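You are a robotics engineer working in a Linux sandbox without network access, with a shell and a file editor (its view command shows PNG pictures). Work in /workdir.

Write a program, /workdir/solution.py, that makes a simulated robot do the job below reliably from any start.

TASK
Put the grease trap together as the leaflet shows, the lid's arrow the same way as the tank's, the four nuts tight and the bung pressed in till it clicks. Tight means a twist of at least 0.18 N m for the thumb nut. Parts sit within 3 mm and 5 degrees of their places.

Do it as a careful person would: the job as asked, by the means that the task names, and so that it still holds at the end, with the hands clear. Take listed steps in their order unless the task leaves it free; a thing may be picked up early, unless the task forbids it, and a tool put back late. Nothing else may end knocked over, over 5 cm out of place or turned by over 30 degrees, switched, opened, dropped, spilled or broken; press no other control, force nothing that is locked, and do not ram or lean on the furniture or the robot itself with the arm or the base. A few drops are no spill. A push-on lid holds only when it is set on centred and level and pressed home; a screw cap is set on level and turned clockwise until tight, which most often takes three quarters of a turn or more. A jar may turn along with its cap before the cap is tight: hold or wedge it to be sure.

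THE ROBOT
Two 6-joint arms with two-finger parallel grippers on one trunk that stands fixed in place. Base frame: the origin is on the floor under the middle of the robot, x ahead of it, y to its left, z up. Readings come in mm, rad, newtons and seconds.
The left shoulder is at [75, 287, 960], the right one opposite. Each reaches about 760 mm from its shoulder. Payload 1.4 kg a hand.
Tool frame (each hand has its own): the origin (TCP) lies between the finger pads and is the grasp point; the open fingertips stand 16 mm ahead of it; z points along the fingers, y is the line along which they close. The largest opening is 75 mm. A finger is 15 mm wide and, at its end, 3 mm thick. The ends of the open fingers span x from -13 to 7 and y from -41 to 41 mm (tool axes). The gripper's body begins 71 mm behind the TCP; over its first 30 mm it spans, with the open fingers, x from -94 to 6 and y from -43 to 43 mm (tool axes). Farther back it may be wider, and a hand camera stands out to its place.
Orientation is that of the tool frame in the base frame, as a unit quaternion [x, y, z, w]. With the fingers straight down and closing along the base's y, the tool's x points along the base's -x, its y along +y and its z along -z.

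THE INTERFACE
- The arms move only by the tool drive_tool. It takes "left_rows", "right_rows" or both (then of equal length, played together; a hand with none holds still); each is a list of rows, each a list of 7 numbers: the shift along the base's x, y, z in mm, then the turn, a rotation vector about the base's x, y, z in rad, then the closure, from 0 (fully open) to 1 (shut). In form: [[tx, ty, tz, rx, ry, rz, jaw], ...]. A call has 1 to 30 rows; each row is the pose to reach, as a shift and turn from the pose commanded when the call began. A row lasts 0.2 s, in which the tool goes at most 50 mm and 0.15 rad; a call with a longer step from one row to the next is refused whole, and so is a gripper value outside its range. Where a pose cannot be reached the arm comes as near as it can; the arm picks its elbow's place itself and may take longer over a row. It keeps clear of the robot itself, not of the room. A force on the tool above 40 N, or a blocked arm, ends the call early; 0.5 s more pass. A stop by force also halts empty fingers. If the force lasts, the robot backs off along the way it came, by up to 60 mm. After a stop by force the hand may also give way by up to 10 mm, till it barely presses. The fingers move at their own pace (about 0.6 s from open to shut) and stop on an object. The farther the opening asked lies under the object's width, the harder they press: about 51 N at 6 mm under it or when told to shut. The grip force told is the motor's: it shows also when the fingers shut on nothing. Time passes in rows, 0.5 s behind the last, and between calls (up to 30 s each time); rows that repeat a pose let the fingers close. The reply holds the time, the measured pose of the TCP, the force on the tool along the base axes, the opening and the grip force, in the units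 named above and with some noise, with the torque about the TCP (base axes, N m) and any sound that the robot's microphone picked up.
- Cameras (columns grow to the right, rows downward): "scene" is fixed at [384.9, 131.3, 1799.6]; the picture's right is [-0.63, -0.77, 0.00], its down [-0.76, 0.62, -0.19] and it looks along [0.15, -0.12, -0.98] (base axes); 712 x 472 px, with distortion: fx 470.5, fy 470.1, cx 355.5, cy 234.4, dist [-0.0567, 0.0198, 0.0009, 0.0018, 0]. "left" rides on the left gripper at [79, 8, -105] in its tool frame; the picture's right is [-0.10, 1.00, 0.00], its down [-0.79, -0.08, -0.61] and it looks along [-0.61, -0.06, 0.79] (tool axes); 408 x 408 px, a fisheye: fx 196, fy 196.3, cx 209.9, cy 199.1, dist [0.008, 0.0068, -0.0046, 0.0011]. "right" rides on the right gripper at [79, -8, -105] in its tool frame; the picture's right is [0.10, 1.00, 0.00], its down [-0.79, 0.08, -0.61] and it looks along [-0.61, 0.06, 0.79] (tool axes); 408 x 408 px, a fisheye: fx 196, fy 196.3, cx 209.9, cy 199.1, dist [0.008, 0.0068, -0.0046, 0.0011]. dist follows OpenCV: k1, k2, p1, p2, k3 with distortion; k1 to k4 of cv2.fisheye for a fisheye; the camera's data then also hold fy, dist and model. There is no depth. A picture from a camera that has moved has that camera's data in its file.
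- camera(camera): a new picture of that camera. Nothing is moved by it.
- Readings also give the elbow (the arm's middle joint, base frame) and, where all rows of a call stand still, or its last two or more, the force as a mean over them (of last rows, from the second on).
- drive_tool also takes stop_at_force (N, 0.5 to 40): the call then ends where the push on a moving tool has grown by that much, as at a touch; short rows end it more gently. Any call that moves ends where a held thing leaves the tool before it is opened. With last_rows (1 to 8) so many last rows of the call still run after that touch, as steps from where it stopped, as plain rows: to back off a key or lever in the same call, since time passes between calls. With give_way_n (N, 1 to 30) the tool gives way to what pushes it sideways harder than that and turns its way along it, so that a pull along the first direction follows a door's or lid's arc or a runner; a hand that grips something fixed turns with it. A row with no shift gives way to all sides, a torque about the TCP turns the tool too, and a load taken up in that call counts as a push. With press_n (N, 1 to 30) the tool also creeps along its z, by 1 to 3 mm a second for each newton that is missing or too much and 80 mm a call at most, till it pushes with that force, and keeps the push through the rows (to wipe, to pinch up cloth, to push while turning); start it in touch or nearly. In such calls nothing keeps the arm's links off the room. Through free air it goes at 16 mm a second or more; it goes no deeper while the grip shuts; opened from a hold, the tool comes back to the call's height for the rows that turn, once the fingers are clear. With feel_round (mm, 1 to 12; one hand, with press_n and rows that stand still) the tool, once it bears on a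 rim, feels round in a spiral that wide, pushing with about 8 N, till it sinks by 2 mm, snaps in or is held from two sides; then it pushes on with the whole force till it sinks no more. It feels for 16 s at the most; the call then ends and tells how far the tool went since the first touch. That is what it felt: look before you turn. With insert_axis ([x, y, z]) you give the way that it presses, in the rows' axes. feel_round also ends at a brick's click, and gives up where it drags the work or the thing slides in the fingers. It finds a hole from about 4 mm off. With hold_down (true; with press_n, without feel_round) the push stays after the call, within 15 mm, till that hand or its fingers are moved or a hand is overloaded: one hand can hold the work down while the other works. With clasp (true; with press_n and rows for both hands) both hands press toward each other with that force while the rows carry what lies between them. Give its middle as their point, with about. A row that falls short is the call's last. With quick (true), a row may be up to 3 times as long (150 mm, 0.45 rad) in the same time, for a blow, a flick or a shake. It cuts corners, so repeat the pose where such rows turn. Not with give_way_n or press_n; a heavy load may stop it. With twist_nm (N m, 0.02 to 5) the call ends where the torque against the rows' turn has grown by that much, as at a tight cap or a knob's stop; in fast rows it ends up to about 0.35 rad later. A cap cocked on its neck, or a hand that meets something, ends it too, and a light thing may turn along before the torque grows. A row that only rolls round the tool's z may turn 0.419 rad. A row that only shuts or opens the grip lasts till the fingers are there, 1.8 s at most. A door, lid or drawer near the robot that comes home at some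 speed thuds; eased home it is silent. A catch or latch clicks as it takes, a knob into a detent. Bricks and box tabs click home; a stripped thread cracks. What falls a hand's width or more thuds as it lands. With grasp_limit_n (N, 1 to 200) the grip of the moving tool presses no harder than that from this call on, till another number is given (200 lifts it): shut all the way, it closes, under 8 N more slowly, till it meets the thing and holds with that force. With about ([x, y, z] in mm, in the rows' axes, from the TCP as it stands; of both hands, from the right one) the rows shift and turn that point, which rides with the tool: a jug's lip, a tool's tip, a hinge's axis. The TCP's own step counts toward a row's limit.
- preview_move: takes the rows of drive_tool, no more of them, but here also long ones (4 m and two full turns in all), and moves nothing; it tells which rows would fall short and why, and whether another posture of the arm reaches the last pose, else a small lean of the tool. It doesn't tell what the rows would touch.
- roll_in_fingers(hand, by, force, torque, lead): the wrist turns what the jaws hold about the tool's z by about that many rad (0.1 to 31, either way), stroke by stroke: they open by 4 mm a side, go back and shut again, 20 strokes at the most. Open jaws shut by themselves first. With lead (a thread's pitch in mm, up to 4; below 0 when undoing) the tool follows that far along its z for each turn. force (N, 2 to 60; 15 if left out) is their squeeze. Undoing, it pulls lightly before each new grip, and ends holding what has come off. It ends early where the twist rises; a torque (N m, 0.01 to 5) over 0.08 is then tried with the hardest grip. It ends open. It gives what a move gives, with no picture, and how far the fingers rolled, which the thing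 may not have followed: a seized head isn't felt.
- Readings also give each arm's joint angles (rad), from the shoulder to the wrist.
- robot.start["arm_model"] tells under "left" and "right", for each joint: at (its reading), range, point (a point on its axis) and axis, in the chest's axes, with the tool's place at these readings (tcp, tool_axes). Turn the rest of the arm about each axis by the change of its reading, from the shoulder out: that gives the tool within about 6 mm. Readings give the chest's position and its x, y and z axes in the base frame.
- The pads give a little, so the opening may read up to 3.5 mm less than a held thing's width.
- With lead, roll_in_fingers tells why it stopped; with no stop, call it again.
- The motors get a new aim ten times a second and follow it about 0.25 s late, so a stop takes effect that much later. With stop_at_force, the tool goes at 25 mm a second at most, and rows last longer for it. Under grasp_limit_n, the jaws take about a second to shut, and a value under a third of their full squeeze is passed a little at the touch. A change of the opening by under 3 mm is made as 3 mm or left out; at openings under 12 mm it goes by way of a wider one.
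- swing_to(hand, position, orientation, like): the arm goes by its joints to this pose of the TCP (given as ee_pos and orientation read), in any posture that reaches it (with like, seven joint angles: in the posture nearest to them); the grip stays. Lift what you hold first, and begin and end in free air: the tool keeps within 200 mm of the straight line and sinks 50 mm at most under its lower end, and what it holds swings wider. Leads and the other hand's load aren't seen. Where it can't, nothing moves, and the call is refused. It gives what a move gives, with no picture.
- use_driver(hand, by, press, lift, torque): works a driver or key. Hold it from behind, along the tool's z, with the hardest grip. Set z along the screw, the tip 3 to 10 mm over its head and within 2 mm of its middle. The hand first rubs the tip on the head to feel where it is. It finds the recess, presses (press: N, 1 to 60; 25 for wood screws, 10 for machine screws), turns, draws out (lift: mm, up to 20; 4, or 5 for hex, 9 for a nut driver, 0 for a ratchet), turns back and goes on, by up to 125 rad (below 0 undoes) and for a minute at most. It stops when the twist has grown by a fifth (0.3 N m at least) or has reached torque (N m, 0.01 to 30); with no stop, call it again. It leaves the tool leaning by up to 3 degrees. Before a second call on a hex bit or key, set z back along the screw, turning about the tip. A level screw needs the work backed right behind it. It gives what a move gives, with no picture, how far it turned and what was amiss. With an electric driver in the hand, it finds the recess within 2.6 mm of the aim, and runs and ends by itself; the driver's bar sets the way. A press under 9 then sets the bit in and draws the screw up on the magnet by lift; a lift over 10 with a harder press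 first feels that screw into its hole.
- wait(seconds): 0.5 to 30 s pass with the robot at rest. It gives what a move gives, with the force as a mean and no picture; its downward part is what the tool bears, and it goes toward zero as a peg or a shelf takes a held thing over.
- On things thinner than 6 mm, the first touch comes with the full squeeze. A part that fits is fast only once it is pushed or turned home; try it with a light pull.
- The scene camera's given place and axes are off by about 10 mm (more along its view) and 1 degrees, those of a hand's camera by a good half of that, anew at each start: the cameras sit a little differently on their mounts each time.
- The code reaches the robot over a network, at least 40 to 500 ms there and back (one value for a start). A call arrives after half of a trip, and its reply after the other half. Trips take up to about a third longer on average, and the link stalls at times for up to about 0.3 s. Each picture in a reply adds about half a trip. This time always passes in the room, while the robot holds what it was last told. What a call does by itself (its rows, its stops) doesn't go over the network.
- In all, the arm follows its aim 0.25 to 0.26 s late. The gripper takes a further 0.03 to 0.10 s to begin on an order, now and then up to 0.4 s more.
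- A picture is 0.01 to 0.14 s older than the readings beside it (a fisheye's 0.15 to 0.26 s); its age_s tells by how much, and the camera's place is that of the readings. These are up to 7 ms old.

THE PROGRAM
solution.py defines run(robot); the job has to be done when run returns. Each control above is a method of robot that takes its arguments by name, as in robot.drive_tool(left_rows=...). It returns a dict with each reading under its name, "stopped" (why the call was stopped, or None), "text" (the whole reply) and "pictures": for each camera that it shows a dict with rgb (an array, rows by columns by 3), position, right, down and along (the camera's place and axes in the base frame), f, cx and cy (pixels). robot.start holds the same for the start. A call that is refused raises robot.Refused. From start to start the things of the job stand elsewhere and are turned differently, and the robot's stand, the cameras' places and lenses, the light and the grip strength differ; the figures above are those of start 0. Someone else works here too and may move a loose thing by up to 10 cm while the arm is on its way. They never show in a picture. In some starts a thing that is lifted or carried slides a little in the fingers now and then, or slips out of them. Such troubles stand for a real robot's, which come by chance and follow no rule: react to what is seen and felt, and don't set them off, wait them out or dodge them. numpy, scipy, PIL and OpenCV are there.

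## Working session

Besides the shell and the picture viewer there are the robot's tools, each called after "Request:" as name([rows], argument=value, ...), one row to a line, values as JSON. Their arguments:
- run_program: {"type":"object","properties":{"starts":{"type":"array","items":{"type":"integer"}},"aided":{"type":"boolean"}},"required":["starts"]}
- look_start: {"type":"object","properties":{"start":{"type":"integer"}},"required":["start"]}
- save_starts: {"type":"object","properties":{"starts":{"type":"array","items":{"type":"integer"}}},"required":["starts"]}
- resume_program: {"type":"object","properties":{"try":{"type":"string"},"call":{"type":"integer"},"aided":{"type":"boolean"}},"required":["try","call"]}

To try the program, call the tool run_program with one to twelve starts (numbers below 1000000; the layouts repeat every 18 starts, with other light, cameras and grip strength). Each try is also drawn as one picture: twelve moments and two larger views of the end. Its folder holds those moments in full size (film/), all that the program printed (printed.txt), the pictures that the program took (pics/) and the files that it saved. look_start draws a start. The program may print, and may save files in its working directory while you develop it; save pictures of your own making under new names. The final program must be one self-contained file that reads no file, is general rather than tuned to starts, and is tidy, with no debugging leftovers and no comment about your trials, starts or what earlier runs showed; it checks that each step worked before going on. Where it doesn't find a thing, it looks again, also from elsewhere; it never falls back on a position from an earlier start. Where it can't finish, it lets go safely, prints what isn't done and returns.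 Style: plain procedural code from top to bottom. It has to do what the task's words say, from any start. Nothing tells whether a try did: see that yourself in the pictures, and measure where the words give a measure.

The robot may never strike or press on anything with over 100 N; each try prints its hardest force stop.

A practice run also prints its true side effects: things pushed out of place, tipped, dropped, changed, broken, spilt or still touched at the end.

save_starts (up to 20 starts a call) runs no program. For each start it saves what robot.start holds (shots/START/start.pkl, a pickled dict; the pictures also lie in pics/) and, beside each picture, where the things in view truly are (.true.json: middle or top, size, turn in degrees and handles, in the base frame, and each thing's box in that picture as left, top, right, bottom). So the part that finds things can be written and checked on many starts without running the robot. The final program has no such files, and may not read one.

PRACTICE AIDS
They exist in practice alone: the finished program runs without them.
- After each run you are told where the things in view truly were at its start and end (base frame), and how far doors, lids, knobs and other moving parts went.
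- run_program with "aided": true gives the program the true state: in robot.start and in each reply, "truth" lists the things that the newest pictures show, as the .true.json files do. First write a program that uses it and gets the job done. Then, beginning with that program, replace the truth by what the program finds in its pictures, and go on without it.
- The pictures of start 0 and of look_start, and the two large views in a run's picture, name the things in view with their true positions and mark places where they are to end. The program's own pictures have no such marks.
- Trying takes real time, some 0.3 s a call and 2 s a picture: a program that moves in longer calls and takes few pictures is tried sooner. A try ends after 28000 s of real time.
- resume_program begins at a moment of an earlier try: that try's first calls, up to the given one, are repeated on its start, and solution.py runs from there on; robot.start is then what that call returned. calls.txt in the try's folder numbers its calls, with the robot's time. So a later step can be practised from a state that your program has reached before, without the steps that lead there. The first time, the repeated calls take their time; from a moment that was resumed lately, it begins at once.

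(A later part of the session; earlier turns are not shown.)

```bash
cd /workdir && wc -l src/*.py && cat src/h_grip.py
```

```text
    72 src/a_math.py
   103 src/b_shapes.py
   164 src/c_vision.py
   214 src/d_things.py
   242 src/e_filter.py
   232 src/f_motion.py
   202 src/g_survey.py
   508 src/h_grip.py
   455 src/i_steps.py
  2192 total


# ---------------------------------------------------------------- taking and leaving

ALL_ROUND, BOTH_WAYS = np.arange(0, 360, 15) * DEG, (0, np.pi)
PAD = np.array([2., 0, 10])  # the middle of the pads' ends, in the tool's frame
HARDEST = 200
# For each thing: the opening to take it, the openings that hold it, the opening to leave it, its height above the pads.
JAWS = {"strainer": (72, (48, 60), 63, 26), "pipe": (44, (23, 30), 35, 26), "lid": (34, (12, 18), 34, 30),
        "bung": (36, (13, 19), 30, 25), **{name: (26, (1.2, 4.6), 14, 36) for name in SLOT_X},
        **{nut: (42, (23.5, 30), 42, 25) for nut in NUTS}}
JAWS_ON_HANDLE = (30, (8, 15), 24, 26)  # the strainer, taken by its handle


def grip_at(point, tilt, bearing=0.):
    """The tool's pose that has the pads' ends at a point, fingers tilted toward the bearing."""
    return pose(point, tool_axes(bearing, tilt)) @ pose(-PAD)


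def grip_above(height, tilt, bearing=0.):
    """The grip on an upright round thing that keeps the fingertips just above a height."""
    return grip_at((0, 0, height + 4.8 * np.cos(tilt) + 5.4 * np.sin(tilt)), tilt, bearing)


def backed(tool, height):
    """The tool drawn up and back, in the upright plane between its fingers."""
    ahead = unit(np.cross(tool[:3, 1], UP))
    return pose(height * (UP - ahead * np.clip(ahead @ tool[:3, 2], -.5, .5))) @ tool


def hand_room(tool, opening, scene):
    """How near the hand comes to the things of a scene; the parts that its camera cannot watch need more room."""
    fingers = fingers_at(opening)
    unseen = distance(apply(tool, np.vstack([BODY_POINTS, fingers[fingers[:, 0] < -45]])), scene)
    return min(distance(apply(tool, fingers), scene), unseen - 3, unseen / 2.5)


def room_from_above(tool, opening, scene):
    return min(hand_room(M, opening, scene) for M in (tool, backed(tool, 15), backed(tool, 36), raised(tool, 30)))


def ease(hand, tool, opening, scene, rise):
    """How well the hand gets to a pose from above; negative if it hardly does."""
    reach = min(reach_margin(hand, tool), reach_margin(hand, raised(tool, rise)) + 3)
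    if reach < -10:
        return reach - 100
    room, q = room_from_above(tool, opening, scene), true_joints(hand, tool)[0]
    return (.35 * min(reach, 22) + 3 * min(reach - 6, 0) + 4 * min(room - 4, 0) + .15 * min(room, 20)
            - 2 * abs(q[4] - np.pi / 2) - abs(q[5])
            - 15 * sum(np.linalg.norm(between(tool, M) * (1, 1, 1, 60, 60, 60)) < 14 for M in S.blocked))


def opening_for(name):
    return S.jaws[name][2 if S.parent[name] == "tank" and name != "lid" else 0]


def stop_short(name, tool, scene):
    """How far above its place a thing must be left to slide on, for the hand to keep clear of the tank."""
    heights = range(0, 40, 2) if name in ("strainer", *SLOT_X) else [0]
    return next((h for h in heights if hand_room(raised(tool, h), S.jaws[name][2], scene) > 2), heights[-1])


def leaving_ease(hand, name, tool, scene, rise):
    short = stop_short(name, tool, scene) if reach_margin(hand, tool) > -10 else 0
    return ease(hand, raised(tool, short), S.jaws[name][2], scene, rise - short) - .5 * short


def stand(name):
    """The pose of a thing if it stood quite upright."""
    return pose(where(name)[:3, 3], rot_z(heading(where(name)[:3, 0])))


def alike_turns(name):
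    """The turns about its upright axis after which a thing is as before."""
    return [pose(R=rot_z(turn)) for turn in ((0,) if name == "lid" else ALL_ROUND if name in ROUND else BOTH_WAYS)]


def choose_grip(name, styles, goal, rise):
    """Picks the hand and the style of grip that suit both where the thing is and where it is to go.

    Gives the score, the hand, and the tool's pose on the thing for taking and for leaving.
    A plate may be taken with the little lean that its rack allows."""
    scene, start, end = obstacles(name), stand(name), where("tank") @ goal
    leans = (0, -2.5, 2.5) if name in SLOT_X and S.parent[name] == "board" else (0,)
    options = []
    for hand in HANDS:
        for style, cost in styles:
            grips = [turn @ style for turn in alike_turns(name)]
            leave, k = max((leaving_ease(hand, name, end @ grip, scene, rise), k) for k, grip in enumerate(grips))
            takes = [(pose(R=rot_y(lean * DEG)) @ grip, 1.5 * abs(lean)) for lean in leans for grip in grips]
            options += [(ease(hand, start @ grip, opening_for(name), scene, 20) - extra + leave - cost, hand, grip, grips[k])
                        for grip, extra in takes]
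    plan = max(options, key=lambda option: option[0])
    log("plan", name, float(plan[0]), plan[1], "lean %.1f" % (plan[2][2, 1] / DEG), apply(plan[2], PAD), np.arccos(-plan[3][2, 2]) / DEG, "take reach/room", round(reach_margin(plan[1], start @ plan[2])), round(hand_room(start @ plan[2], opening_for(name), scene), 1), "short", stop_short(name, end @ plan[3], scene), "leave reach/room", [round(reach_margin(plan[1], raised(end @ plan[3], h))) for h in (0, rise)], round(hand_room(end @ plan[3], S.jaws[name][2], scene), 1))  #dev
    return plan


def park(hand):
    bearing = .5 * SIDE[hand]
    travel(hand, pose(shoulder(hand) + rot_z(bearing) @ (250, 0, 60), tool_axes(bearing, 0)))


def use(hand):
    """Takes the other hand out of the way and lets this one get its bearings."""
    other = HANDS[hand == "left"]
    if S.working != hand and (S.working or np.linalg.norm((where(other)[:3, 3] - where("tank")[:3, 3])[:2]) < 520):
        park(other)
    S.working = hand
    if hand not in S.oriented:
        for k, spot in enumerate([(-40 * SIDE[hand], -130, 290), (40, -60, 240)]):
            spot = apply(where("tank"), spot)
            tool = pose(spot, tool_axes(heading(spot - shoulder(hand)) - .5 * k * SIDE[hand], 25 * DEG))
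            travel(hand, leaned_into_reach(hand, tool), FULL_OPENING)
            picture = snapshot(hand)
            see_kit(picture)
            for name in ("board", *BOARD_PLACE):
                see(picture, name, least=.62)
            see_fingers(picture)
            find(picture, "tank")
        S.oriented.append(hand)


def in_fingers(hand, name):
    return S.jaw[hand] > .99 and S.jaws[name][1][0] < S.opening[hand] < S.jaws[name][1][1]


def holds_well(hand, name):
    """Whether the carried thing still lies in the fingers so that it can be brought to its place."""
    goal, rise = S.errand
    shift = np.linalg.norm(between(S.grip, inverse(local_pose(name))) * (1, 1, 1, 57, 57, 57))
    planned, now = (leaving_ease(hand, name, tool, obstacles(name), rise)
                    for tool in (where("tank") @ goal @ S.grip, tool_for(name, goal)))
    log("  holds", float(shift), float(planned), float(now))  #dev
    return shift < 4 or shift < 13 and now > planned - 12


def load_change(picture, name):
    """If the carried thing seems to have slid down or swung: the step, the spread that allows for it, and the fit."""
    before, change = S.cov.copy(), None
    still, pads = try_fit(picture, name)[0], inverse(local_pose(name)) @ pose(PAD)
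    if name in SLOT_X and still and still["match"] < .68:
        swings = [pads @ pose(R=rot_y(angle * DEG)) @ inverse(pads) for angle in range(-36, 37, 12)]
        if best_guess(picture, name, S.parent[name], [raised(where(name) @ swing, -12) for swing in swings],
                      (4, 6, 6, 4 * DEG, 3 * DEG, 2 * DEG), .66, still["score"] + 15):
            raise Trouble(f"the {name} hangs loosely in the fingers")
    lever, shift = np.hypot(*pads[:2, 3]), .7 if name in SLOT_X else 2
    slide = (0, 0, min(7, SHAPES[name]["edges"][:, 2].max() / 5), 0, 0, 0)
    swing = (shift, .1, shift, .1 * DEG, (2.5 + lever / 15) * DEG, .1 * DEG)
    top = still["score"] if still else 0
    for sigma, frame, doubt in ((slide, np.eye(4), 3), (swing, pads, 10)):
        loosen(name, sigma, frame)
        fit, seen, H = try_fit(picture, name)
        log("  load", name, *["(%d %.2f %.1f %s)" % (f["count"], f["match"], f["score"], between(seen, f["pose"]) * (1, 1, 1, 57, 57, 57)) for f in (still, fit) if f])  #dev
        if fit and fit["match"] > .6 and fit["score"] - doubt > top:
            step = between(seen, fit["pose"]) * (1, 1, 1, 60, 60, 60)
            if step[2] < -1.5 or sigma is swing and np.linalg.norm(step) > 2:
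                top, change = fit["score"] - doubt, (step, S.cov.copy(), fit, seen, H)
    S.cov = before
    return change


def see_load(picture):
    """Checks that the carried thing lies in the fingers as before, and notes it if it has slid down or swung.

    A slot in line with a plate makes the plate seem longer, so a plate that seems shifted is looked at from aside."""
    hand = picture["camera"]
    name, tool = held_by(hand), where(hand)
    change = load_change(picture, name)
    if change and name in SLOT_X:
        for aside in (11, -11):
            log("  SEEMS", change[0])  #dev
            move(hand, leaned_into_reach(hand, raised(tool @ pose((0, aside, 0)), 8)), 7)
            first, change = change, load_change(snapshot(hand), name)
            if not change or np.linalg.norm(change[0] - first[0]) < 3:
                break
    if change:
        log("  SLID", change[0])  #dev
        S.cov = change[1]
        absorb(hand, name, *change[2:])
        tell(name)  #dev
        if not holds_well(hand, name):
            raise Trouble(f"the {name} has shifted in the fingers")


def watch(hand, *names, load=True):
    """Looks at the tank, which a touch may have shifted, at the named things, and at what the hand carries."""
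    loosen("tank", (.4, .4, 0, 0, 0, .1 * DEG))
    found = look(hand, "tank", *names)
    name = held_by(hand)
    if name and not in_fingers(hand, name):
        raise Trouble(f"the {name} has left the fingers")
    if name and load:
        see_load(S.picture)
    tell(name) if name else 0  #dev
    return found


def check_arrow(picture):
    """The lid's outline fits both ways round; its label tells which way the arrow points."""
    turned = pose(R=rot_z(np.pi))
    fits = [try_fit(picture, "lid", label)[0] for label in (LID_LABEL, placed(turned, LID_LABEL))]
    if all(fits) and fits[1]["match"] > fits[0]["match"] + .5:
        put("lid", S.parent["lid"], where("lid") @ turned)
        raise Trouble("the lid lies the other way round")


def confirm(hand, name):
    """Makes sure that a thing is where it is thought to be, before the hand closes in on it."""
    for camera in (hand, "scene"):
        picture = snapshot(camera)
        see_kit(picture)
        if name != "tank":
            see(picture, "tank", least=GOOD_MATCH)
        before = where(name)
        found = find(picture, name)
        if found is False:
            seek(hand, name)
            raise Trouble(f"the {name} was not where it was thought to be")
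        if np.linalg.norm(between(before, where(name)) * (1, 1, 1, 0, 0, 60 * (name not in ROUND))) > 20:
            raise Trouble(f"the {name} has moved")
        if name == "lid":
            check_arrow(picture)
        if found:
            return


def close_in(hand, name, grip, opening, hover):
    """Brings the open fingers round a thing, to a tool pose given in its frame."""
    use(hand)
    loosen(name, (1, 1, 0, 0, 2 * DEG * (name in SLOT_X), .5 * DEG))
    travel(hand, leaned_into_reach(hand, raised(backed(stand(name) @ grip, hover), 30)), opening)
    confirm(hand, name)
    move(hand, backed(stand(name) @ grip, hover), 10)
    confirm(hand, name)
    settle(hand, backed(stand(name) @ grip, hover), 1.5, 4)
    tell(name) if name != "tank" else 0  #dev
    move(hand, stand(name) @ grip, 8)
    get_round(hand, name, grip)


def get_round(hand, name, grip):
    """Corrects by sight the pose of the open fingers round a thing."""
    for _ in range(3):
        look(hand, "board", *sorted({"tank", name}, key=lambda other: other == name))
        log("closing in", between(stand(name) @ grip, where(hand)) * (1, 1, 1, 57, 57, 57), *rd(hand))  #dev
        if (np.array(miss(hand, stand(name) @ grip, PAD)) < (1.2, 1.8, .018)).all():
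            break
        settle(hand, stand(name) @ grip, 1, 1.5, .015, PAD)
    log("closed in", between(stand(name) @ grip, where(hand)) * (1, 1, 1, 57, 57, 57))  #dev
    if max(miss(hand, stand(name) @ grip, PAD)) > 6:
        S.blocked.append(stand(name) @ grip)
        raise Trouble(f"the fingers do not get round the {name}")


def lift_out(hand, name):
    """Lifts the thing just gripped straight up, pulling a little harder while it sticks."""
    start, foot = where(hand), where(name)[2, 3]
    for pull in (0, 1.5, 3, 5):
        drive(hand, pressing(hand, line(where(hand), raised(start, 26), 5), pull * UP, where(name)[:3, 3]))
        log("lifted", float(pull), where(name)[2, 3] - foot, between(raised(start, 26), where(hand)) * (1, 1, 1, 57, 57, 57), *rd(hand))  #dev
        if where(name)[2, 3] > foot + 20:
            return True
    return False


def grasp(hand, name, grip, leave):
    """Shuts the fingers on a thing, notes how it lies between them and lifts it a little."""
    lies, support, place = inverse(where(hand)) @ stand(name) @ grip, S.parent[name], where(name)
    set_jaws(hand, 0, HARDEST)
    log("shut", *rd(hand))  #dev
    if not in_fingers(hand, name):
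        raise Trouble(f"the {name} is not in the fingers")
    lies = pose(lies[:3, 3] * (1, 0, 1), rot_y(turn_vector(lies[:3, :3])[1]))
    put(name, hand, where(hand) @ lies @ inverse(leave), np.zeros(6))
    loosen(name, (.7, .3, .7, .5 * DEG, .7 * DEG, .5 * DEG), leave @ pose(PAD))
    S.grip = leave
    if not lift_out(hand, name) or not in_fingers(hand, name):
        put(name, support, place)
        raise Trouble(f"the {name} does not come up")


def grip_anew(hand, name):
    """Stands a plate that has shifted on the board, lowest corner first, lets it settle and grips it afresh."""
    def worth(spot):
        sight = np.linspace(apply(spot @ S.grip, S.base[hand][:3, 3]), apply(spot, (0, -40, 20)), 20)
        return ease(hand, spot @ S.grip, 12, scene, 30) + min(distance(sight, scene), 4)

    scene, slant = obstacles(name), S.grip @ local_pose(name)
    spot = max((where("board") @ pose(xyz) @ turn for xyz in PLATE_SPOTS for turn in alike_turns(name)), key=worth)
    log("spot", apply(inverse(where("board")), spot[:3, 3]), float(worth(spot)))  #dev
    corner = min(np.array([(0, -60.8, 0), (0, 60.8, 0)]), key=lambda corner: apply(slant, corner)[2])
    place = inverse(where("tank")) @ spot @ pose(corner, rot_x(turn_vector(slant[:3, :3])[0])) @ pose(-corner)
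    carry(hand, name, raised(place, 35))
    line_up(hand, name, raised(place, 14), 2, .03, load=False)
    guide(hand, name, [raised(place, -2)])
    watch(hand, load=False)
    middle = apply(where(name), corner) - spot[:3, :3] @ corner
    put(name, "board", on_ground(middle, heading(spot[:3, 0])), (1, 12, .3, .2 * DEG, 4 * DEG, 2 * DEG))
    tool = where(name) @ S.grip
    try:
        for _ in range(6):
            step = raised(tool, max(where(hand)[2, 3] - tool[2, 3] - 10, 0))
            poses = line(where(hand), step, 4) + [step] * 3
            drive(hand, pressing(hand, poses, -2 * UP, apply(step, PAD)), grasp_limit_n=2)
            log("slack", between(tool, where(hand)) * (1, 1, 1, 57, 57, 57), float(where(hand)[2, 3] - tool[2, 3]), *rd(hand))  #dev
            if where(hand)[2, 3] < tool[2, 3] + 3:
                break
        drive(hand, [wanted_joints(hand, where(hand))] * 4, [1, 1, closure(12), closure(12)])
        get_round(hand, name, S.grip)
        tell(name)  #dev
    finally:
        grasp(hand, name, S.grip, S.grip)


def set_back(hand, name):
    """Sets the carried thing down on the board."""
    scene = obstacles(name)
    places = [inverse(where("tank")) @ where("board") @ SPARE_PLACE[name] @ turn for turn in alike_turns(name)]
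    place = max(places, key=lambda place: ease(hand, tool_for(name, place), S.jaws[name][0], scene, 25))
    travel(hand, leaned_into_reach(hand, tool_for(name, raised(place, 28))))
    look(hand, "board", "tank")
    for height in (8, -3):
        move(hand, leaned_into_reach(hand, tool_for(name, raised(place, height))), 5)
    put(name, "board", on_ground(where(name)[:3, 3], heading(where(name)[:3, 0])), (3, 3, .3, .005, .005, .03))
    let_go(hand, S.jaws[name][0], 40)


def rake_out(name):
    """Sweeps a small thing out from under the tank's flange with the shut fingers, leaned away from the wall."""
    spot = apply(inverse(where("tank")), where(name)[:3, 3])
    inward = pose(R=where("tank")[:3, :3] @ rot_z(heading(np.clip(spot[:2], -WALL, WALL) - spot[:2])))
    scene, options = obstacles(name), []
    for hand, side, turn, tilt, lean, depth in product(HANDS, (1, -1), (60, 75, 90, 105), (-5, 10, 25, 40),
                                                       (25, 30, 35, 40), (10, 13, 17, 22)):
        axes = rot_z(side * turn * DEG) @ rot_x(-side * lean * DEG) @ tool_axes(0, tilt * DEG)
        flank = rot_z((turn - 90) * DEG)[:, 0]
        behind = np.array([depth, 3 + 22 * flank[1], 15])
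        points = [(depth - 35, -28, 50), (depth, -28, 15), behind, behind - (depth + 30) * flank]
        path = [inward @ pose(np.multiply(p, (1, side, 1)), axes) @ pose(-PAD) for p in points]
        poses = [pose(where(name)[:3, 3]) @ M for M in path]
        reach = min(reach_margin(hand, M) for M in poses)
        if reach > -4:
            room = min(hand_room(M, 0, scene) for M in poses)
            options.append((min(reach, 20) / 4 + 6 * min(room - 3.5, 0) + depth - .2 * lean, hand, path))
            options[-1] += ((side, turn, tilt, lean, depth, round(reach), round(room, 1)),)  #dev
    if not options:
        raise Trouble(f"no hand gets behind the {name}")
    log("rake", spot, *[(round(o[0], 1), o[1], o[3]) for o in sorted(options, key=lambda option: -option[0])[:2]])  #dev
    options = [o[:3] for o in options]  #dev
    _, hand, path = max(options, key=lambda option: option[0])
    use(hand)
    travel(hand, pose(where(name)[:3, 3]) @ path[0], 0)
    confirm(hand, name)
    move(hand, pose(where(name)[:3, 3]) @ path[1], 7)
    for _ in range(2):
        look(hand, "board", "tank", name)
        settle(hand, pose(where(name)[:3, 3]) @ path[1], 1, 1.5, .02, PAD)
    poses = [pose(where(name)[:3, 3]) @ M for M in path]
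    tell(name)  #dev
    drive(hand, commands_along(hand, way_through(poses[1:], 5)))
    put(name, "board", on_ground(apply(where(hand), PAD) + 21 * unit((poses[3] - poses[2])[:3, 3]), 0), (4, 4, .3, .005, .005, .03))
    move(hand, leaned_into_reach(hand, raised(where(hand), 35)), 7)
    find(snapshot(hand), name)
    tell(name)  #dev


def take(name, styles, goal, rise):
    """Picks a thing up and tells with which hand.  One that is held already gets a new grip if it needs one."""
    hand, S.errand = S.parent[name], (goal, rise)
    if hand in HANDS:
        if S.setbacks % 2 and holds_well(hand, name):
            return hand
        if name in SLOT_X:
            grip_anew(hand, name)
            return hand
        set_back(hand, name)
    score, hand, grip, leave = choose_grip(name, styles, goal, rise)
    if hand not in S.oriented:
        use(hand)
        score, hand, grip, leave = choose_grip(name, styles, goal, rise)
    if name in ("bung", *NUTS) and S.parent[name] == "board":
        if room_from_above(stand(name) @ grip, opening_for(name), obstacles("trunk", "board", "bung", *NUTS)) < 2:
            rake_out(name)
            raise Trouble(f"the {name} stood too near the tank")
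    if score < -100:
        raise Trouble(f"no hand reaches both the {name} and its place")
    close_in(hand, name, grip, opening_for(name), S.jaws[name][3])
    checkpoint("round " + name)  #dev
    support = S.parent[name]
    grasp(hand, name, grip, leave)
    if support == "board":
        move(hand, leaned_into_reach(hand, backed(where(hand), 12)), 7)
        look(hand, "board", name)
        see_load(S.picture)
    tell(name)  #dev
    checkpoint("took " + name)  #dev
    return hand


def tool_for(name, place):
    """The tool's pose that has the carried thing at a place in the tank's frame."""
    return where("tank") @ place @ inverse(local_pose(name))


def off(name, place):
    """How far a thing is from a place in the tank's frame: level, in height, and in tilt."""
    gap = between(where("tank") @ place, where(name))
    return np.hypot(gap[0], gap[1]), gap[2], np.hypot(gap[3], gap[4])


def carry(hand, name, place):
    """Carries the thing to a place in the tank's frame and makes sure that the tank is still there."""
    travel(hand, leaned_into_reach(hand, tool_for(name, place)))
    confirm(hand, "tank")


def line_up(hand, name, place, level, angle, load=True):
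    """Lowers the carried thing to a place and corrects it by sight."""
    watch(hand, load=load)
    guide(hand, name, [place], 7)
    for _ in range(4):
        watch(hand, load=load)
        aim, point = tool_for(name, place), local_pose(name)[:3, 3]
        if (np.array(miss(hand, aim, point)) <= (1.2 * level, 3.5, 1.2 * angle)).all():
            break
        settle(hand, aim, level, 3, angle, point)


def guide(hand, name, places, step=5, spot=(0, 0, 0), push=(0, 0, 0)):
    """Leads the carried thing through places, with a push (N) at a spot of it; places and push in the tank's frame."""
    poses = way_through([where(hand)] + [tool_for(name, place) for place in places], step) or [where(hand)]
    spots = [apply(tool @ local_pose(name), spot) for tool in poses]
    drive(hand, pressing(hand, poses, where("tank")[:3, :3] @ push, spots))


def pressing(hand, poses, forces, spots):
    """Joint commands that follow the poses and push at a spot with a force (N); one of each for all poses, or for each."""
    forces, spots = (np.broadcast_to(v, (len(poses), 3)) for v in (forces, spots))
    return [q + arm_jacobian(hand, q, spot)[:3].T @ force / 1000 / STIFFNESS
            for q, force, spot in zip(commands_along(hand, poses), forces, spots)]


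def jiggle(hand, name, place, spot, force, size, turn=0., rows=28, push=(0, 0, 0)):
    """Presses a spot of the carried thing down and rubs it to and fro about its place, to find a hole or a slot."""
    tool, at = tool_for(name, place), apply(where("tank") @ place, spot)
    t = np.arange(1, rows + 1)
    fade = np.minimum(1, (rows - t) / 3)
    angle = heading(where("tank")[:3, 0]) + (RANDOM.uniform(0, 7) + .27 * t) * (name not in SLOT_X)
    shifts = np.c_[np.cos(angle), np.sin(angle), 0 * t] * (size * fade * np.sin(t * np.pi / 4))[:, None]
    poses = [pose(at + shift, rot_z(yaw)) @ pose(-at) @ tool for shift, yaw in zip(shifts, turn * fade * np.sin(.6 * t))]
    ways = unit(np.diff(shifts, axis=0, prepend=0))
    drive(hand, pressing(hand, poses, force * (.3 * ways - UP) + where("tank")[:3, :3] @ push, at + shifts))


def let_go(hand, opening, rise):
    """Eases off whatever push there is, opens the fingers and draws the hand up."""
    tool = where(hand)
    drive(hand, [wanted_joints(hand, tool)] * 3, [S.jaw[hand], closure(opening), closure(opening)])
    move(hand, leaned_into_reach(hand, raised(tool, rise)), 7)


def leave_thing(hand, name, rise=35):
    """Lets go of the thing in or on the tank."""
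    put(name, "tank", where(name), (.8, .8, 1.2, .7 * DEG, .7 * DEG, .7 * DEG))
    let_go(hand, S.jaws[name][2], rise)


def seated(hand, name, goal, level=2.5, height=4.5):
    """Looks whether a thing that was let go sits in its place."""
    found = watch(hand, name)[name]
    tell(name)  #dev
    log("left", found, np.array(off(name, goal)) * (1, 1, 57))  #dev
    return found is not False and (np.array(off(name, goal)) < (level, height, 4 * DEG)).all()


def check_seat(hand, name, goal, **tolerance):
    if not seated(hand, name, goal, **tolerance):
        raise Trouble(f"the {name} does not sit in its place")


def check_inside(hand, name, goal, sigma, **tolerance):
    """Looks into the tank from one side of a thing and, if that leaves doubt, from the other."""
    for shift in (-30, 100):
        put(name, "tank", where("tank") @ goal, sigma)
        spot = apply(where("tank"), (goal[0, 3] + shift * SIDE[hand], -30, 200))
        travel(hand, leaned_into_reach(hand, pose(spot, tool_axes(heading(spot - shoulder(hand)), 20 * DEG))))
        if seated(hand, name, goal, **tolerance):
            return
    raise Trouble(f"the {name} does not sit in its place")


def recover():
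    """After a step went wrong, trusts the bearings less and brings the working hand into a safe state."""
    hand = S.working
    if hand is None:
        return
    S.cov[SLOTS[hand, "offset"], SLOTS[hand, "offset"]] += .003 ** 2 * np.eye(6)
    loosen("tank", (1.5, 1.5, 0, 0, 0, .4 * DEG))
    name = held_by(hand)
    if name and not in_fingers(hand, name):
        last = where(name)
        put(name, "board", on_ground(last[:3, 3], heading(last[:3, 0])))
        let_go(hand, max(S.jaws[name][2], 20), 50)
        seek(hand, name)
    elif name:
        move(hand, leaned_into_reach(hand, raised(where(hand), 20)), 7)
    else:
        let_go(hand, S.opening[hand] + 12 * (S.jaw[hand] > .99), 50)
```

```bash
cd /workdir && cat src/i_steps.py
```

```text
# ---------------------------------------------------------------- bringing the far studs within reach

def turn_left_to(axes):
    """The angle by which the tank has yet to turn to have the given axes."""
    return turn_vector(axes @ where("tank")[:3, :3].T)[2]


def swing_tank(k, turn):
    """Pinches near stud k and slides that end of the tank round the other end, by an angle."""
    point, pivot = np.array([*STUDS[k], STUD_TOP - 4.5]), np.array([-.65 * STUDS[k][0], 0, 0])
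    end = where("tank") @ pose(pivot, rot_z(turn)) @ pose(-pivot)
    way = np.sign(turn) * unit(np.cross(UP, point - 2 * pivot))
    options = []
    for hand in HANDS:
        bearing = heading(point - apply(inverse(where("tank")), shoulder(hand)))
        for tilt in range(15, 41, 5):
            grip = pose((*STUDS[k], 0)) @ grip_above(STUD_TOP - 9.5, tilt * DEG, bearing)
            options.append((min(ease(hand, M @ grip, 30, {}, 30) for M in (where("tank"), end)) - .1 * tilt, hand, grip))
    _, hand, grip = max(options, key=lambda option: option[0])
    close_in(hand, "tank", grip, 30, 22)
    set_jaws(hand, 0, HARDEST)
    log("stud", *rd(hand))  #dev
    if not 2 < S.opening[hand] < 9:
        raise Trouble("the stud is not in the fingers")
    grip, force = inverse(where("tank")) @ where(hand), 6.5
    for _ in range(30):
        if np.sign(turn) * turn_left_to(end[:3, :3]) < 1.6 * DEG or force > 17 or S.opening[hand] < 2:
            break
        at, push = apply(where("tank"), point), where("tank")[:3, :3] @ way
        tool, before = pose(8 * push) @ where("tank") @ grip, apply(where(hand), PAD)
        drive(hand, pressing(hand, [tool] * 2, force * push, at))
        shift, arm = (apply(where(hand), PAD) - before) * (1, 1, 0), np.cross(UP, at - where("tank")[:3, 3])
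        slide = np.linalg.solve(np.eye(3) + np.outer(arm, arm) / 100 ** 2, shift)
        guess = on_ground(where("tank")[:3, 3] + slide, heading(where("tank")[:3, 0]) + arm @ slide / 100 ** 2)
        spread = 1 + .3 * np.linalg.norm(shift)
        put("tank", "board", guess, (spread, spread, .5, .005, .005, spread / 120))
        look(hand, "tank", "board")
        moved = (apply(where("tank"), point) - at) @ push
        force += 1.2 if moved < 2.5 else -1 if moved > 12 else 0
        log("drag", force, shift, moved, turn_left_to(end[:3, :3]) / DEG, *rel("tank", "board"), [truth_of("tank")[k] for k in ("centre", "yaw", "tilt")], *rd(hand))  #dev
    loosen("tank", (1, 1, 0, 0, 0, .5 * DEG))
    let_go(hand, 30, 30)
    watch(hand, "board")


def draw_near(k):
    """If no hand can work at far stud k, draws that end of the tank toward the robot."""
    for _ in range(3):
        stud = apply(where("tank"), (*STUDS[k], 0))
        far = min(np.linalg.norm((stud - apply(base_error(hand, S.x), shoulder(hand)))[:2]) for hand in HANDS)
        log("far", k, float(far))  #dev
        if far < 606:
            return
        S.first_axes.setdefault(k, where("tank")[:3, :3])
        swing_tank(3 - k, -np.sign(STUDS[k][0]) * ((far - 585) / 230 + DEG))
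    raise Trouble("a far stud stays out of reach")


def push_back(k):
    """Slides the end of the tank that was drawn near back to where it stood."""
    for _ in range(3 if S.setbacks < 4 else 0):
        turn = turn_left_to(S.first_axes[k]) if k in S.first_axes else 0
        if abs(turn) < 7 * DEG:
            return
        swing_tank(3 - k, turn)
    print("The tank may not be quite back where it stood.")


# ---------------------------------------------------------------- the steps of the leaflet

def fit_plate(name):
    """Sets the plate's near corner into its slot, then the far one, and slides it down, rocking it if it jams."""
    def corner_at(y, z, slant):
        return pose((SLOT_X[name], y, z), rot_x(slant * DEG)) @ pose((0, 60.8, 0))

    goal = GOAL[name]
    styles = [(grip_at((0, y, PLATE_HEIGHT[name] - depth), tilt * DEG, 90 * DEG), .05 * tilt - .15 * y - .4 * depth)
              for tilt in range(16, 77, 4) for y in (0, -15, -30, -42, -50) for depth in (15, 21)]
    hand = take(name, styles, goal, 105)
    near, far = (0, -60, 0), (0, 60, 0)
    carry(hand, name, corner_at(-55, FLANGE_TOP + 28, 10))
    line_up(hand, name, corner_at(-55, FLANGE_TOP + 6, 10), .8, .012)
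    trace(name)  #dev
    guide(hand, name, [corner_at(-56, RIB_TOP, 10)], 4)
    trace(name)  #dev
    jiggle(hand, name, corner_at(-56, RIB_TOP - 2, 10), near, 2, 2, rows=14, push=(0, -1, 0))
    trace(name)  #dev
    guide(hand, name, [corner_at(-60, RIB_TOP - 10, 10), corner_at(-61, RIB_TOP - 10, 4.5)], 4, near, (0, -2, -1))
    trace(name)  #dev
    jiggle(hand, name, corner_at(-61, RIB_TOP - 10, 3), far, 1.5, 2, rows=14, push=(0, -2, 0))
    trace(name)  #dev
    guide(hand, name, [corner_at(-61, RIB_TOP - 14, 0), corner_at(-61, RIB_TOP - 23, 0)], 4)
    trace(name)  #dev
    watch(hand, load=False)
    corners = apply(inverse(where("tank") @ goal) @ where(name), [near, far])
    log("in slot", corners.ravel(), *rd(hand))  #dev
    if abs(corners[:, 0]).max() > 3.3 or corners[:, 2].max() > 80:
        raise Trouble(f"the {name} does not enter its slot")
    short = stop_short(name, tool_for(name, goal), obstacles(name))
    for force in (0, 2, 3, 4):
        middle, drop = where(name) @ pose((0, 0, 25)), short - off(name, goal)[1]
        rocks = force * DEG * np.sin(np.arange(1, 17 if force else 9) * np.pi / 4)
        poses = [raised(middle @ pose(R=rot_x(rock)) @ inverse(middle) @ where(hand), drop * min(k / 8, 1))
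                 for k, rock in enumerate(rocks, 1)]
        drive(hand, pressing(hand, poses, -force * UP, middle[:3, 3]))
        watch(hand, load=False)
        log("down", short, force, np.array(off(name, goal)), *rd(hand))  #dev
        if off(name, goal)[1] < short + 5:
            break
    if off(name, goal)[1] > short + 22:
        raise Trouble(f"the {name} does not slide down its slot")
    leave_thing(hand, name)
    check_inside(hand, name, goal, (.5, .7, 2 + short / 3, .5 * DEG, .5 * DEG, .4 * DEG))


def leave_strainer(hand, name, level):
    """Lowers the strainer as far as the hand can go, centres it in its chamber and lets it slide to the floor."""
    short, middle = max(stop_short(name, tool_for(name, GOAL[name]), obstacles(name)), 4), (0, 0, 30)
    guide(hand, name, [raised(GOAL[name], short)], 8)
    for _ in range(5):
        watch(hand, load=False)
        if off(name, GOAL[name])[1] > short + 14:
            raise Trouble("the strainer does not go down into the tank")
        aim = tool_for(name, raised(GOAL[name], short))
        if miss(hand, aim, apply(local_pose(name), middle))[0] < level:
            break
        settle(hand, aim, .7 * level, 2, .012, apply(local_pose(name), middle), 2)
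    log(short, *rd(hand))  #dev
    set_jaws(hand, S.jaws[name][2])
    leave_thing(hand, name)
    check_inside(hand, name, GOAL[name], (2.2, 2.2, 1.5, .5 * DEG, .5 * DEG, 1 * DEG), level=8)
    put(name, "tank", where("tank") @ GOAL[name], (2.2, 2.2, .2, .1 * DEG, .1 * DEG, 1 * DEG))
    if not see(S.picture, name):
        raise Trouble("the strainer does not stand on the tank's floor")
    tell(name)  #dev
    log("measured", np.array(off(name, GOAL[name])))  #dev


def fit_strainer(name):
    """Takes the strainer by its rim and lowers it into the inlet's chamber."""
    goal = GOAL[name]
    hand = take(name, [(grip_at((0, 0, 81), tilt * DEG), .05 * tilt) for tilt in range(0, 56, 5)], goal, 105)
    carry(hand, name, raised(goal, 122))
    line_up(hand, name, raised(goal, 104), 1, .015)
    guide(hand, name, [raised(goal, 55)], 8)
    watch(hand)
    if off(name, goal)[1] > 69:
        raise Trouble("the strainer does not go into the tank")
    leave_strainer(hand, name, 1.5)


def centre_strainer(name):
    """Unless the strainer has landed right in the middle of its chamber, sets it there by its handle."""
    if S.setbacks == 0 and off(name, GOAL[name])[0] < 1.2:
        return
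    S.jaws[name] = JAWS_ON_HANDLE
    styles = [(grip_at((0, 0, 83), tilt * DEG, 90 * DEG), .05 * tilt) for tilt in range(0, 56, 5)]
    hand = take(name, styles, GOAL[name], 30)
    if off(name, GOAL[name])[0] > 10:
        carry(hand, name, raised(GOAL[name], 122))
    leave_strainer(hand, name, .9)
    if off(name, GOAL[name])[0] > 1.4 + .15 * S.setbacks:
        raise Trouble("the strainer stands aside of its place")


def fit_pipe(name):
    """Lowers the pipe into the outlet's chamber and works it onto the spigot."""
    goal = GOAL[name]
    styles = [(grip_at((0, 0, z), tilt * DEG), .05 * tilt + .4 * (z - 60)) for tilt in range(0, 56, 5) for z in (60, 66, 72)]
    hand = take(name, styles, goal, 105)
    carry(hand, name, raised(goal, 120))
    watch(hand)
    guide(hand, name, [raised(goal, 105), raised(goal, 45)], 8)
    line_up(hand, name, raised(goal, 26), .5, .02, load=False)
    guide(hand, name, [raised(goal, 12)], 4)
    for k in range(5):
        watch(hand, load=False)
        if off(name, goal)[1] < 16.5:
            break
        jiggle(hand, name, raised(goal, 16), (0, 0, 0), 2, 1.5 + .6 * k, rows=20)
    else:
        raise Trouble("the pipe does not go onto its spigot")
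    guide(hand, name, [raised(goal, -3)], 4)
    drive(hand, pressing(hand, [tool_for(name, goal)] * 2, -4 * UP, where(name)[:3, 3]))
    watch(hand, load=False)
    leave_thing(hand, name)
    check_seat(hand, name, goal, level=5)


def stud_depths():
    """How far each stud has entered the lid."""
    return STUD_TOP - apply(inverse(where("tank")) @ where("lid"), np.c_[STUDS, np.zeros(4)])[:, 2]


def thread_lid(hand):
    """Works the slanted lid onto one stud, then onto its neighbour, then onto the other two."""
    def slanted(spot, pitch, roll):
        return pose(np.add(spot, STUD_TOP * UP), rot_y(pitch * DEG) @ rot_x(roll * DEG)) @ pose(np.negative(spot))

    stages = [((*STUDS[0], 0), -1.5, -3, 2, 0), ((*STUDS[1], 0), -1.5, -4, 2, .005), ((0, -74, 0), 0, -2.5, 3, .005)]
    place = raised(slanted(*stages[0][:3]), 4)
    move(hand, tool_for("lid", place), 7)
    watch(hand)
    settle(hand, tool_for("lid", place), .8, 2, .012, apply(local_pose("lid"), stages[0][0]))
    failures = [0, 0, 0]
    while max(failures) < 5:
        depth = stud_depths()
        log("depths", depth, *rel("lid"))  #dev
        if depth.min() > 3.5:
            return
        k = 0 if depth[0] < 3 else 1 if depth[1] < 3 else 2
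        spot, pitch, roll, force, turn = stages[k]
        stray = pose(np.r_[RANDOM.normal(0, 1, 2) * min(failures[k], 1), 0])
        jiggle(hand, "lid", stray @ slanted(spot, pitch, roll), spot, force, 2.5 + .4 * failures[k], turn)
        failures[k] += 1
        watch(hand)
    raise Trouble("the lid does not go over the studs")


def fit_lid(name):
    draw_near(0)
    goal = GOAL[name]
    styles = [(grip_at((-.5 * tilt * np.cos(bearing), 0, 16), tilt * DEG, bearing), .15 * tilt)
              for tilt in range(0, 51, 5) for bearing in BOTH_WAYS]
    hand = take(name, styles, goal, 30)
    carry(hand, name, pose((0, -65, STUD_TOP + 16)))
    watch(hand)
    move(hand, leaned_into_reach(hand, tool_for(name, pose((0, 0, STUD_TOP + 14)))), 10)
    thread_lid(hand)
    for _ in range(4):
        jiggle(hand, name, goal, (0, 0, 0), 4, 1, rows=10)
        watch(hand)
        log(stud_depths())  #dev
        if stud_depths().min() > 15.5:
            break
    else:
        raise Trouble("the lid does not come down on the tank")
    leave_thing(hand, name)
    check_seat(hand, name, goal, level=3, height=3)
    put(name, "tank", where("tank") @ goal, np.zeros(6))
    S.closed = True


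def stroke_range(hand, name):
    """The tilt and the first and last bearing of the widest clockwise stroke round a nut on its stud."""
    centre, scene = raised(where(name), -nut_gap(name))[:3, 3], obstacles(name)
    bearings = heading(centre - shoulder(hand)) + np.arange(-70, 71, 5) * DEG
    options = [(-999, 0, 0, 0)]
    for tilt in np.arange(10, 46, 5) * DEG:
        first = None
        for bearing in bearings:
            tool = pose(centre) @ grip_at((0, 0, 11.5), tilt, bearing)
            free = min(reach_margin(hand, tool), reach_margin(hand, raised(tool, 20))) > -2 and hand_room(tool, 40, scene) > 2
            first = None if not free else bearing if first is None else first
            if free:
                options.append((bearing - first - .6 * tilt - 6 * max(tilt - 40 * DEG, 0), tilt, bearing, first))
    _, tilt, first, last = max(options)
    log("stroke", tilt / DEG, (first - bearings[14]) / DEG, (last - bearings[14]) / DEG)  #dev
    if first - last < 20 * DEG:
        raise Trouble(f"the {hand} hand has no room to turn the nut")
    return tilt, first, last


def nut_gap(name):
    """How high a nut stands above the lid."""
    return local_pose(name)[2, 3] - FLANGE_TOP - LID_THICKNESS


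def twist(hand):
    """The clockwise torque (N m) at the pads: the mean of the reading and of what the last two joints' lag tells."""
    tool, points, axes = arm_chain(hand, S.q[hand])
    spoke = apply(tool, PAD) - points[5]
    share = axes[4:] @ spoke / abs(spoke[2])
    by_lag = (share * trailing(hand)[4:] - abs(share) * FRICTION[4:]) @ STIFFNESS[4:]
    return (by_lag + S.reply[hand + "_wrist_torque"][2] - FRICTION[5] * STIFFNESS[5]) / 2


def stroke(start, end, step):
    """The bearings of a stroke's rows, with a gentle start and stop."""
    count = int(abs(end - start) / step) + 1
    return start + (end - start) * np.r_[np.arange(count) + .5, count] / count


def screw_down(hand, name):
    """Runs the nut down with light, quick strokes, then tightens it with firm ones, shorter once it resists."""
    def tool_at(bearing):
        return pose(where(name)[:3, 3]) @ grip_at((0, 0, 11.5), tilt, bearing)

    tilt, first, last = stroke_range(hand, name)
    travel(hand, raised(tool_at(first), 22), 40)
    watch(hand, name)
    move(hand, tool_at(first), 8)
    turned, firm, resisted = 0, False, []
    while turned < 12 * 2 * np.pi and len(resisted) < 8:
        loosen(name, (0, 0, .4, 0, 0, 0))
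        shown = watch(hand, name)[name]
        settle(hand, tool_at(first), 2, 2, .04, PAD, 2)
        firm = firm or nut_gap(name) < .4
        end = max(last, first - (30 if resisted else 75 if firm else 180) * DEG)
        poses = [tool_at(bearing) for bearing in stroke(first, end, .1 if firm else .3)]
        commands = pressing(hand, poses, -2 * UP, where(name)[:3, 3])
        drive(hand, [arm_joints(hand, S.aim[hand])[0]] + commands, [1] * (len(poses) + 1),
              quick=True, grasp_limit_n=40 if firm else 10)
        turned, torque = turned + first - end, twist(hand)
        log("turned", turned / 6.283, firm, float(torque), S.reply[hand + "_wrist_torque"][2], float(nut_gap(name)), np.array(miss(hand, tool_at(end))), *rd(hand)[4:])  #dev
        tell(name)  #dev
        if not in_fingers(hand, name):
            if not shown:
                put(name, hand, where(name))
            raise Trouble("the nut is not in the fingers")
        if firm and torque > .15:
            resisted.append(torque)
        if len(resisted) > 2 and max(resisted) > .22:
            print(f"{name}: tightened with {max(resisted):.2f} N m")
            return let_go(hand, 40, 30)
        firm = firm or torque > .1 and nut_gap(name) < 3.5
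        if nut_gap(name) > .5:
            S.base[name] = raised(S.base[name], -THREAD_PITCH * (first - end) / (2 * np.pi))
        poses = [tool_at(bearing) for bearing in stroke(end, first, .33)]
        drive(hand, [wanted_joints(hand, tool_at(end))] + commands_along(hand, poses), [closure(40)] * (len(poses) + 1), quick=True)
    raise Trouble("the nut does not get tight")


def nut_on(k):
    stud = pose((*STUDS[k], 0))
    return next((nut for nut in NUTS if S.parent[nut] == "tank" and off(nut, stud)[0] < 8), None)


def set_nut(k):
    """Takes the handiest free nut and works it onto stud k."""
    stud = pose((*STUDS[k], STUD_TOP))
    styles = [(grip_above(4, tilt * DEG), .1 * tilt + max(tilt - 40, 0)) for tilt in (0, 10, 20, 25, 30, 35, 40, 45)]
    free = [nut for nut in NUTS if S.parent[nut] in HANDS] or sorted({*NUTS} - {*map(nut_on, range(4))})
    name = max(free, key=lambda nut: len(free) == 1 or choose_grip(nut, styles, raised(stud, -7), 25)[0])
    hand = take(name, styles, raised(stud, -7), 25)
    carry(hand, name, raised(stud, 22))
    line_up(hand, name, raised(stud, 4), .6, .02)
    for n in range(5):
        depth = min(off(name, stud)[1], 0) - 1.5
        jiggle(hand, name, raised(stud, depth), (0, 0, 0), 1.5, 2 + .4 * n, rows=20)
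        watch(hand)
        level, above, _ = off(name, stud)
        log("on stud", float(level), float(above), *rd(hand))  #dev
        if above < -4 or level > 5:
            break
    if not -11 < above < -4 or level > 5:
        raise Trouble("the nut does not find its stud")
    leave_thing(hand, name, 22)
    put(name, "tank", where("tank") @ raised(stud, above), (.6, .6, 1.2, .7 * DEG, .7 * DEG, .7 * DEG))
    check_seat(hand, name, raised(stud, -7), level=4)
    checkpoint("nut placed %d" % k)  #dev


def fit_nut(k):
    if k < 2:
        draw_near(k)
    if not nut_on(k):
        set_nut(k)
    screw_down(S.working, nut_on(k))


def press_home(hand, name, place):
    """Presses the bung down harder and harder while it sinks; tells whether it has snapped in."""
    heights = []
    for force in (1, 5, 9, 12, 14, 16, 18, 20, 22, 24):
        drive(hand, pressing(hand, [tool_for(name, raised(place, 1))] * 2, -force * UP, where(name)[:3, 3]))
        if S.reply.get("heard"):
            return True
        watch(hand, load=False)
        heights.append(off(name, place)[1])
        log("press", force, np.array(off(name, place)), *rd(hand))  #dev
        if force > 13 and heights[1] - heights[-1] < 1.2:
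            break
    return heights[1] - heights[-1] > 4.2


def fit_bung(name):
    """Sets the bung on its hole and presses it in; if it does not give, tries again a little aside."""
    goal = GOAL[name]
    styles = [(grip_above(13, tilt * DEG), .15 * tilt) for tilt in range(0, 41, 5)]
    hand = take(name, styles, goal, 30)
    carry(hand, name, raised(goal, 32))
    for k in range(7):
        place = goal @ pose(rot_z(2.5 * k) @ (2.4 * min(k, 1), 0, 0))
        place = place @ pose(DEV.get('bung_off', (0, 0, 0)))  #dev
        line_up(hand, name, raised(place, 10), .5, .02)
        if press_home(hand, name, place):
            break
        move(hand, raised(where(hand), 9), 4)
    else:
        raise Trouble("the bung does not click in")
    leave_thing(hand, name, 25)
    put(name, "tank", where("tank") @ goal, (1, 1, 1.5, 1 * DEG, 1 * DEG, 1 * DEG))
    check_seat(hand, name, goal, level=4)


# ---------------------------------------------------------------- the job

def find_kit(picture):
    """Finds the board; if the arms hide it, they make way and the scene camera looks again."""
    if find_board(picture):
        return
    for hand in HANDS:
        bearing = SIDE[hand] * 1.2
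        tool = pose(shoulder(hand) + rot_z(bearing) @ (230, 0, 120), tool_axes(bearing, 0))
        drive(hand, commands_along(hand, line(where(hand), raised(where(hand), 70), 25)))
        drive(hand, commands_along(hand, arc(hand, where(hand), tool, 25)))
        if find_board(snapshot("scene")):
            return
    raise Trouble("the parts board is not to be seen")


def attempt(what, step, argument):
    """Does a step; after trouble it makes things safe and begins the step again."""
    for setbacks in range(8):
        S.setbacks = setbacks
        try:
            step(argument)
            checkpoint("done " + what)  #dev
            return True
        except Trouble as trouble:
            print(f"{what}: {trouble}")
            log("TROUBLE", what, trouble)  #dev
            checkpoint("trouble " + what)  #dev
        try:
            recover()
        except Trouble as trouble:
            print(f"{what}: {trouble}")
            log("TROUBLE in recover", what, trouble)  #dev
    return False


def finish(hand):
    """Sets down whatever is still held and takes the hand away."""
    if held_by(hand):
        set_back(hand, held_by(hand))
    park(hand)


def run(robot):
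    steps = [("finding the kit", find_kit, begin(robot)), ("bringing the tank within reach", draw_near, 0),
             *[(name, fit_plate, name) for name in SLOT_X],
             ("strainer", fit_strainer, "strainer"), ("centring the strainer", centre_strainer, "strainer"),
             ("pipe", fit_pipe, "pipe"), ("lid", fit_lid, "lid"),
             ("far left nut", fit_nut, 0), ("sliding the tank's left end back", push_back, 0),
             ("far right nut", fit_nut, 1), ("sliding the tank's right end back", push_back, 1),
             ("near right nut", fit_nut, 2), ("near left nut", fit_nut, 3), ("bung", fit_bung, "bung")]
    steps = steps[resumed_at(robot, steps):]  #dev
    while steps and attempt(*steps[0]):
        steps.pop(0)
    if S.working:
        attempt("clearing the hands", finish, S.working)
    print("Not done: " + ", ".join(step[0] for step in steps) if steps else "The grease trap is put together.")
```

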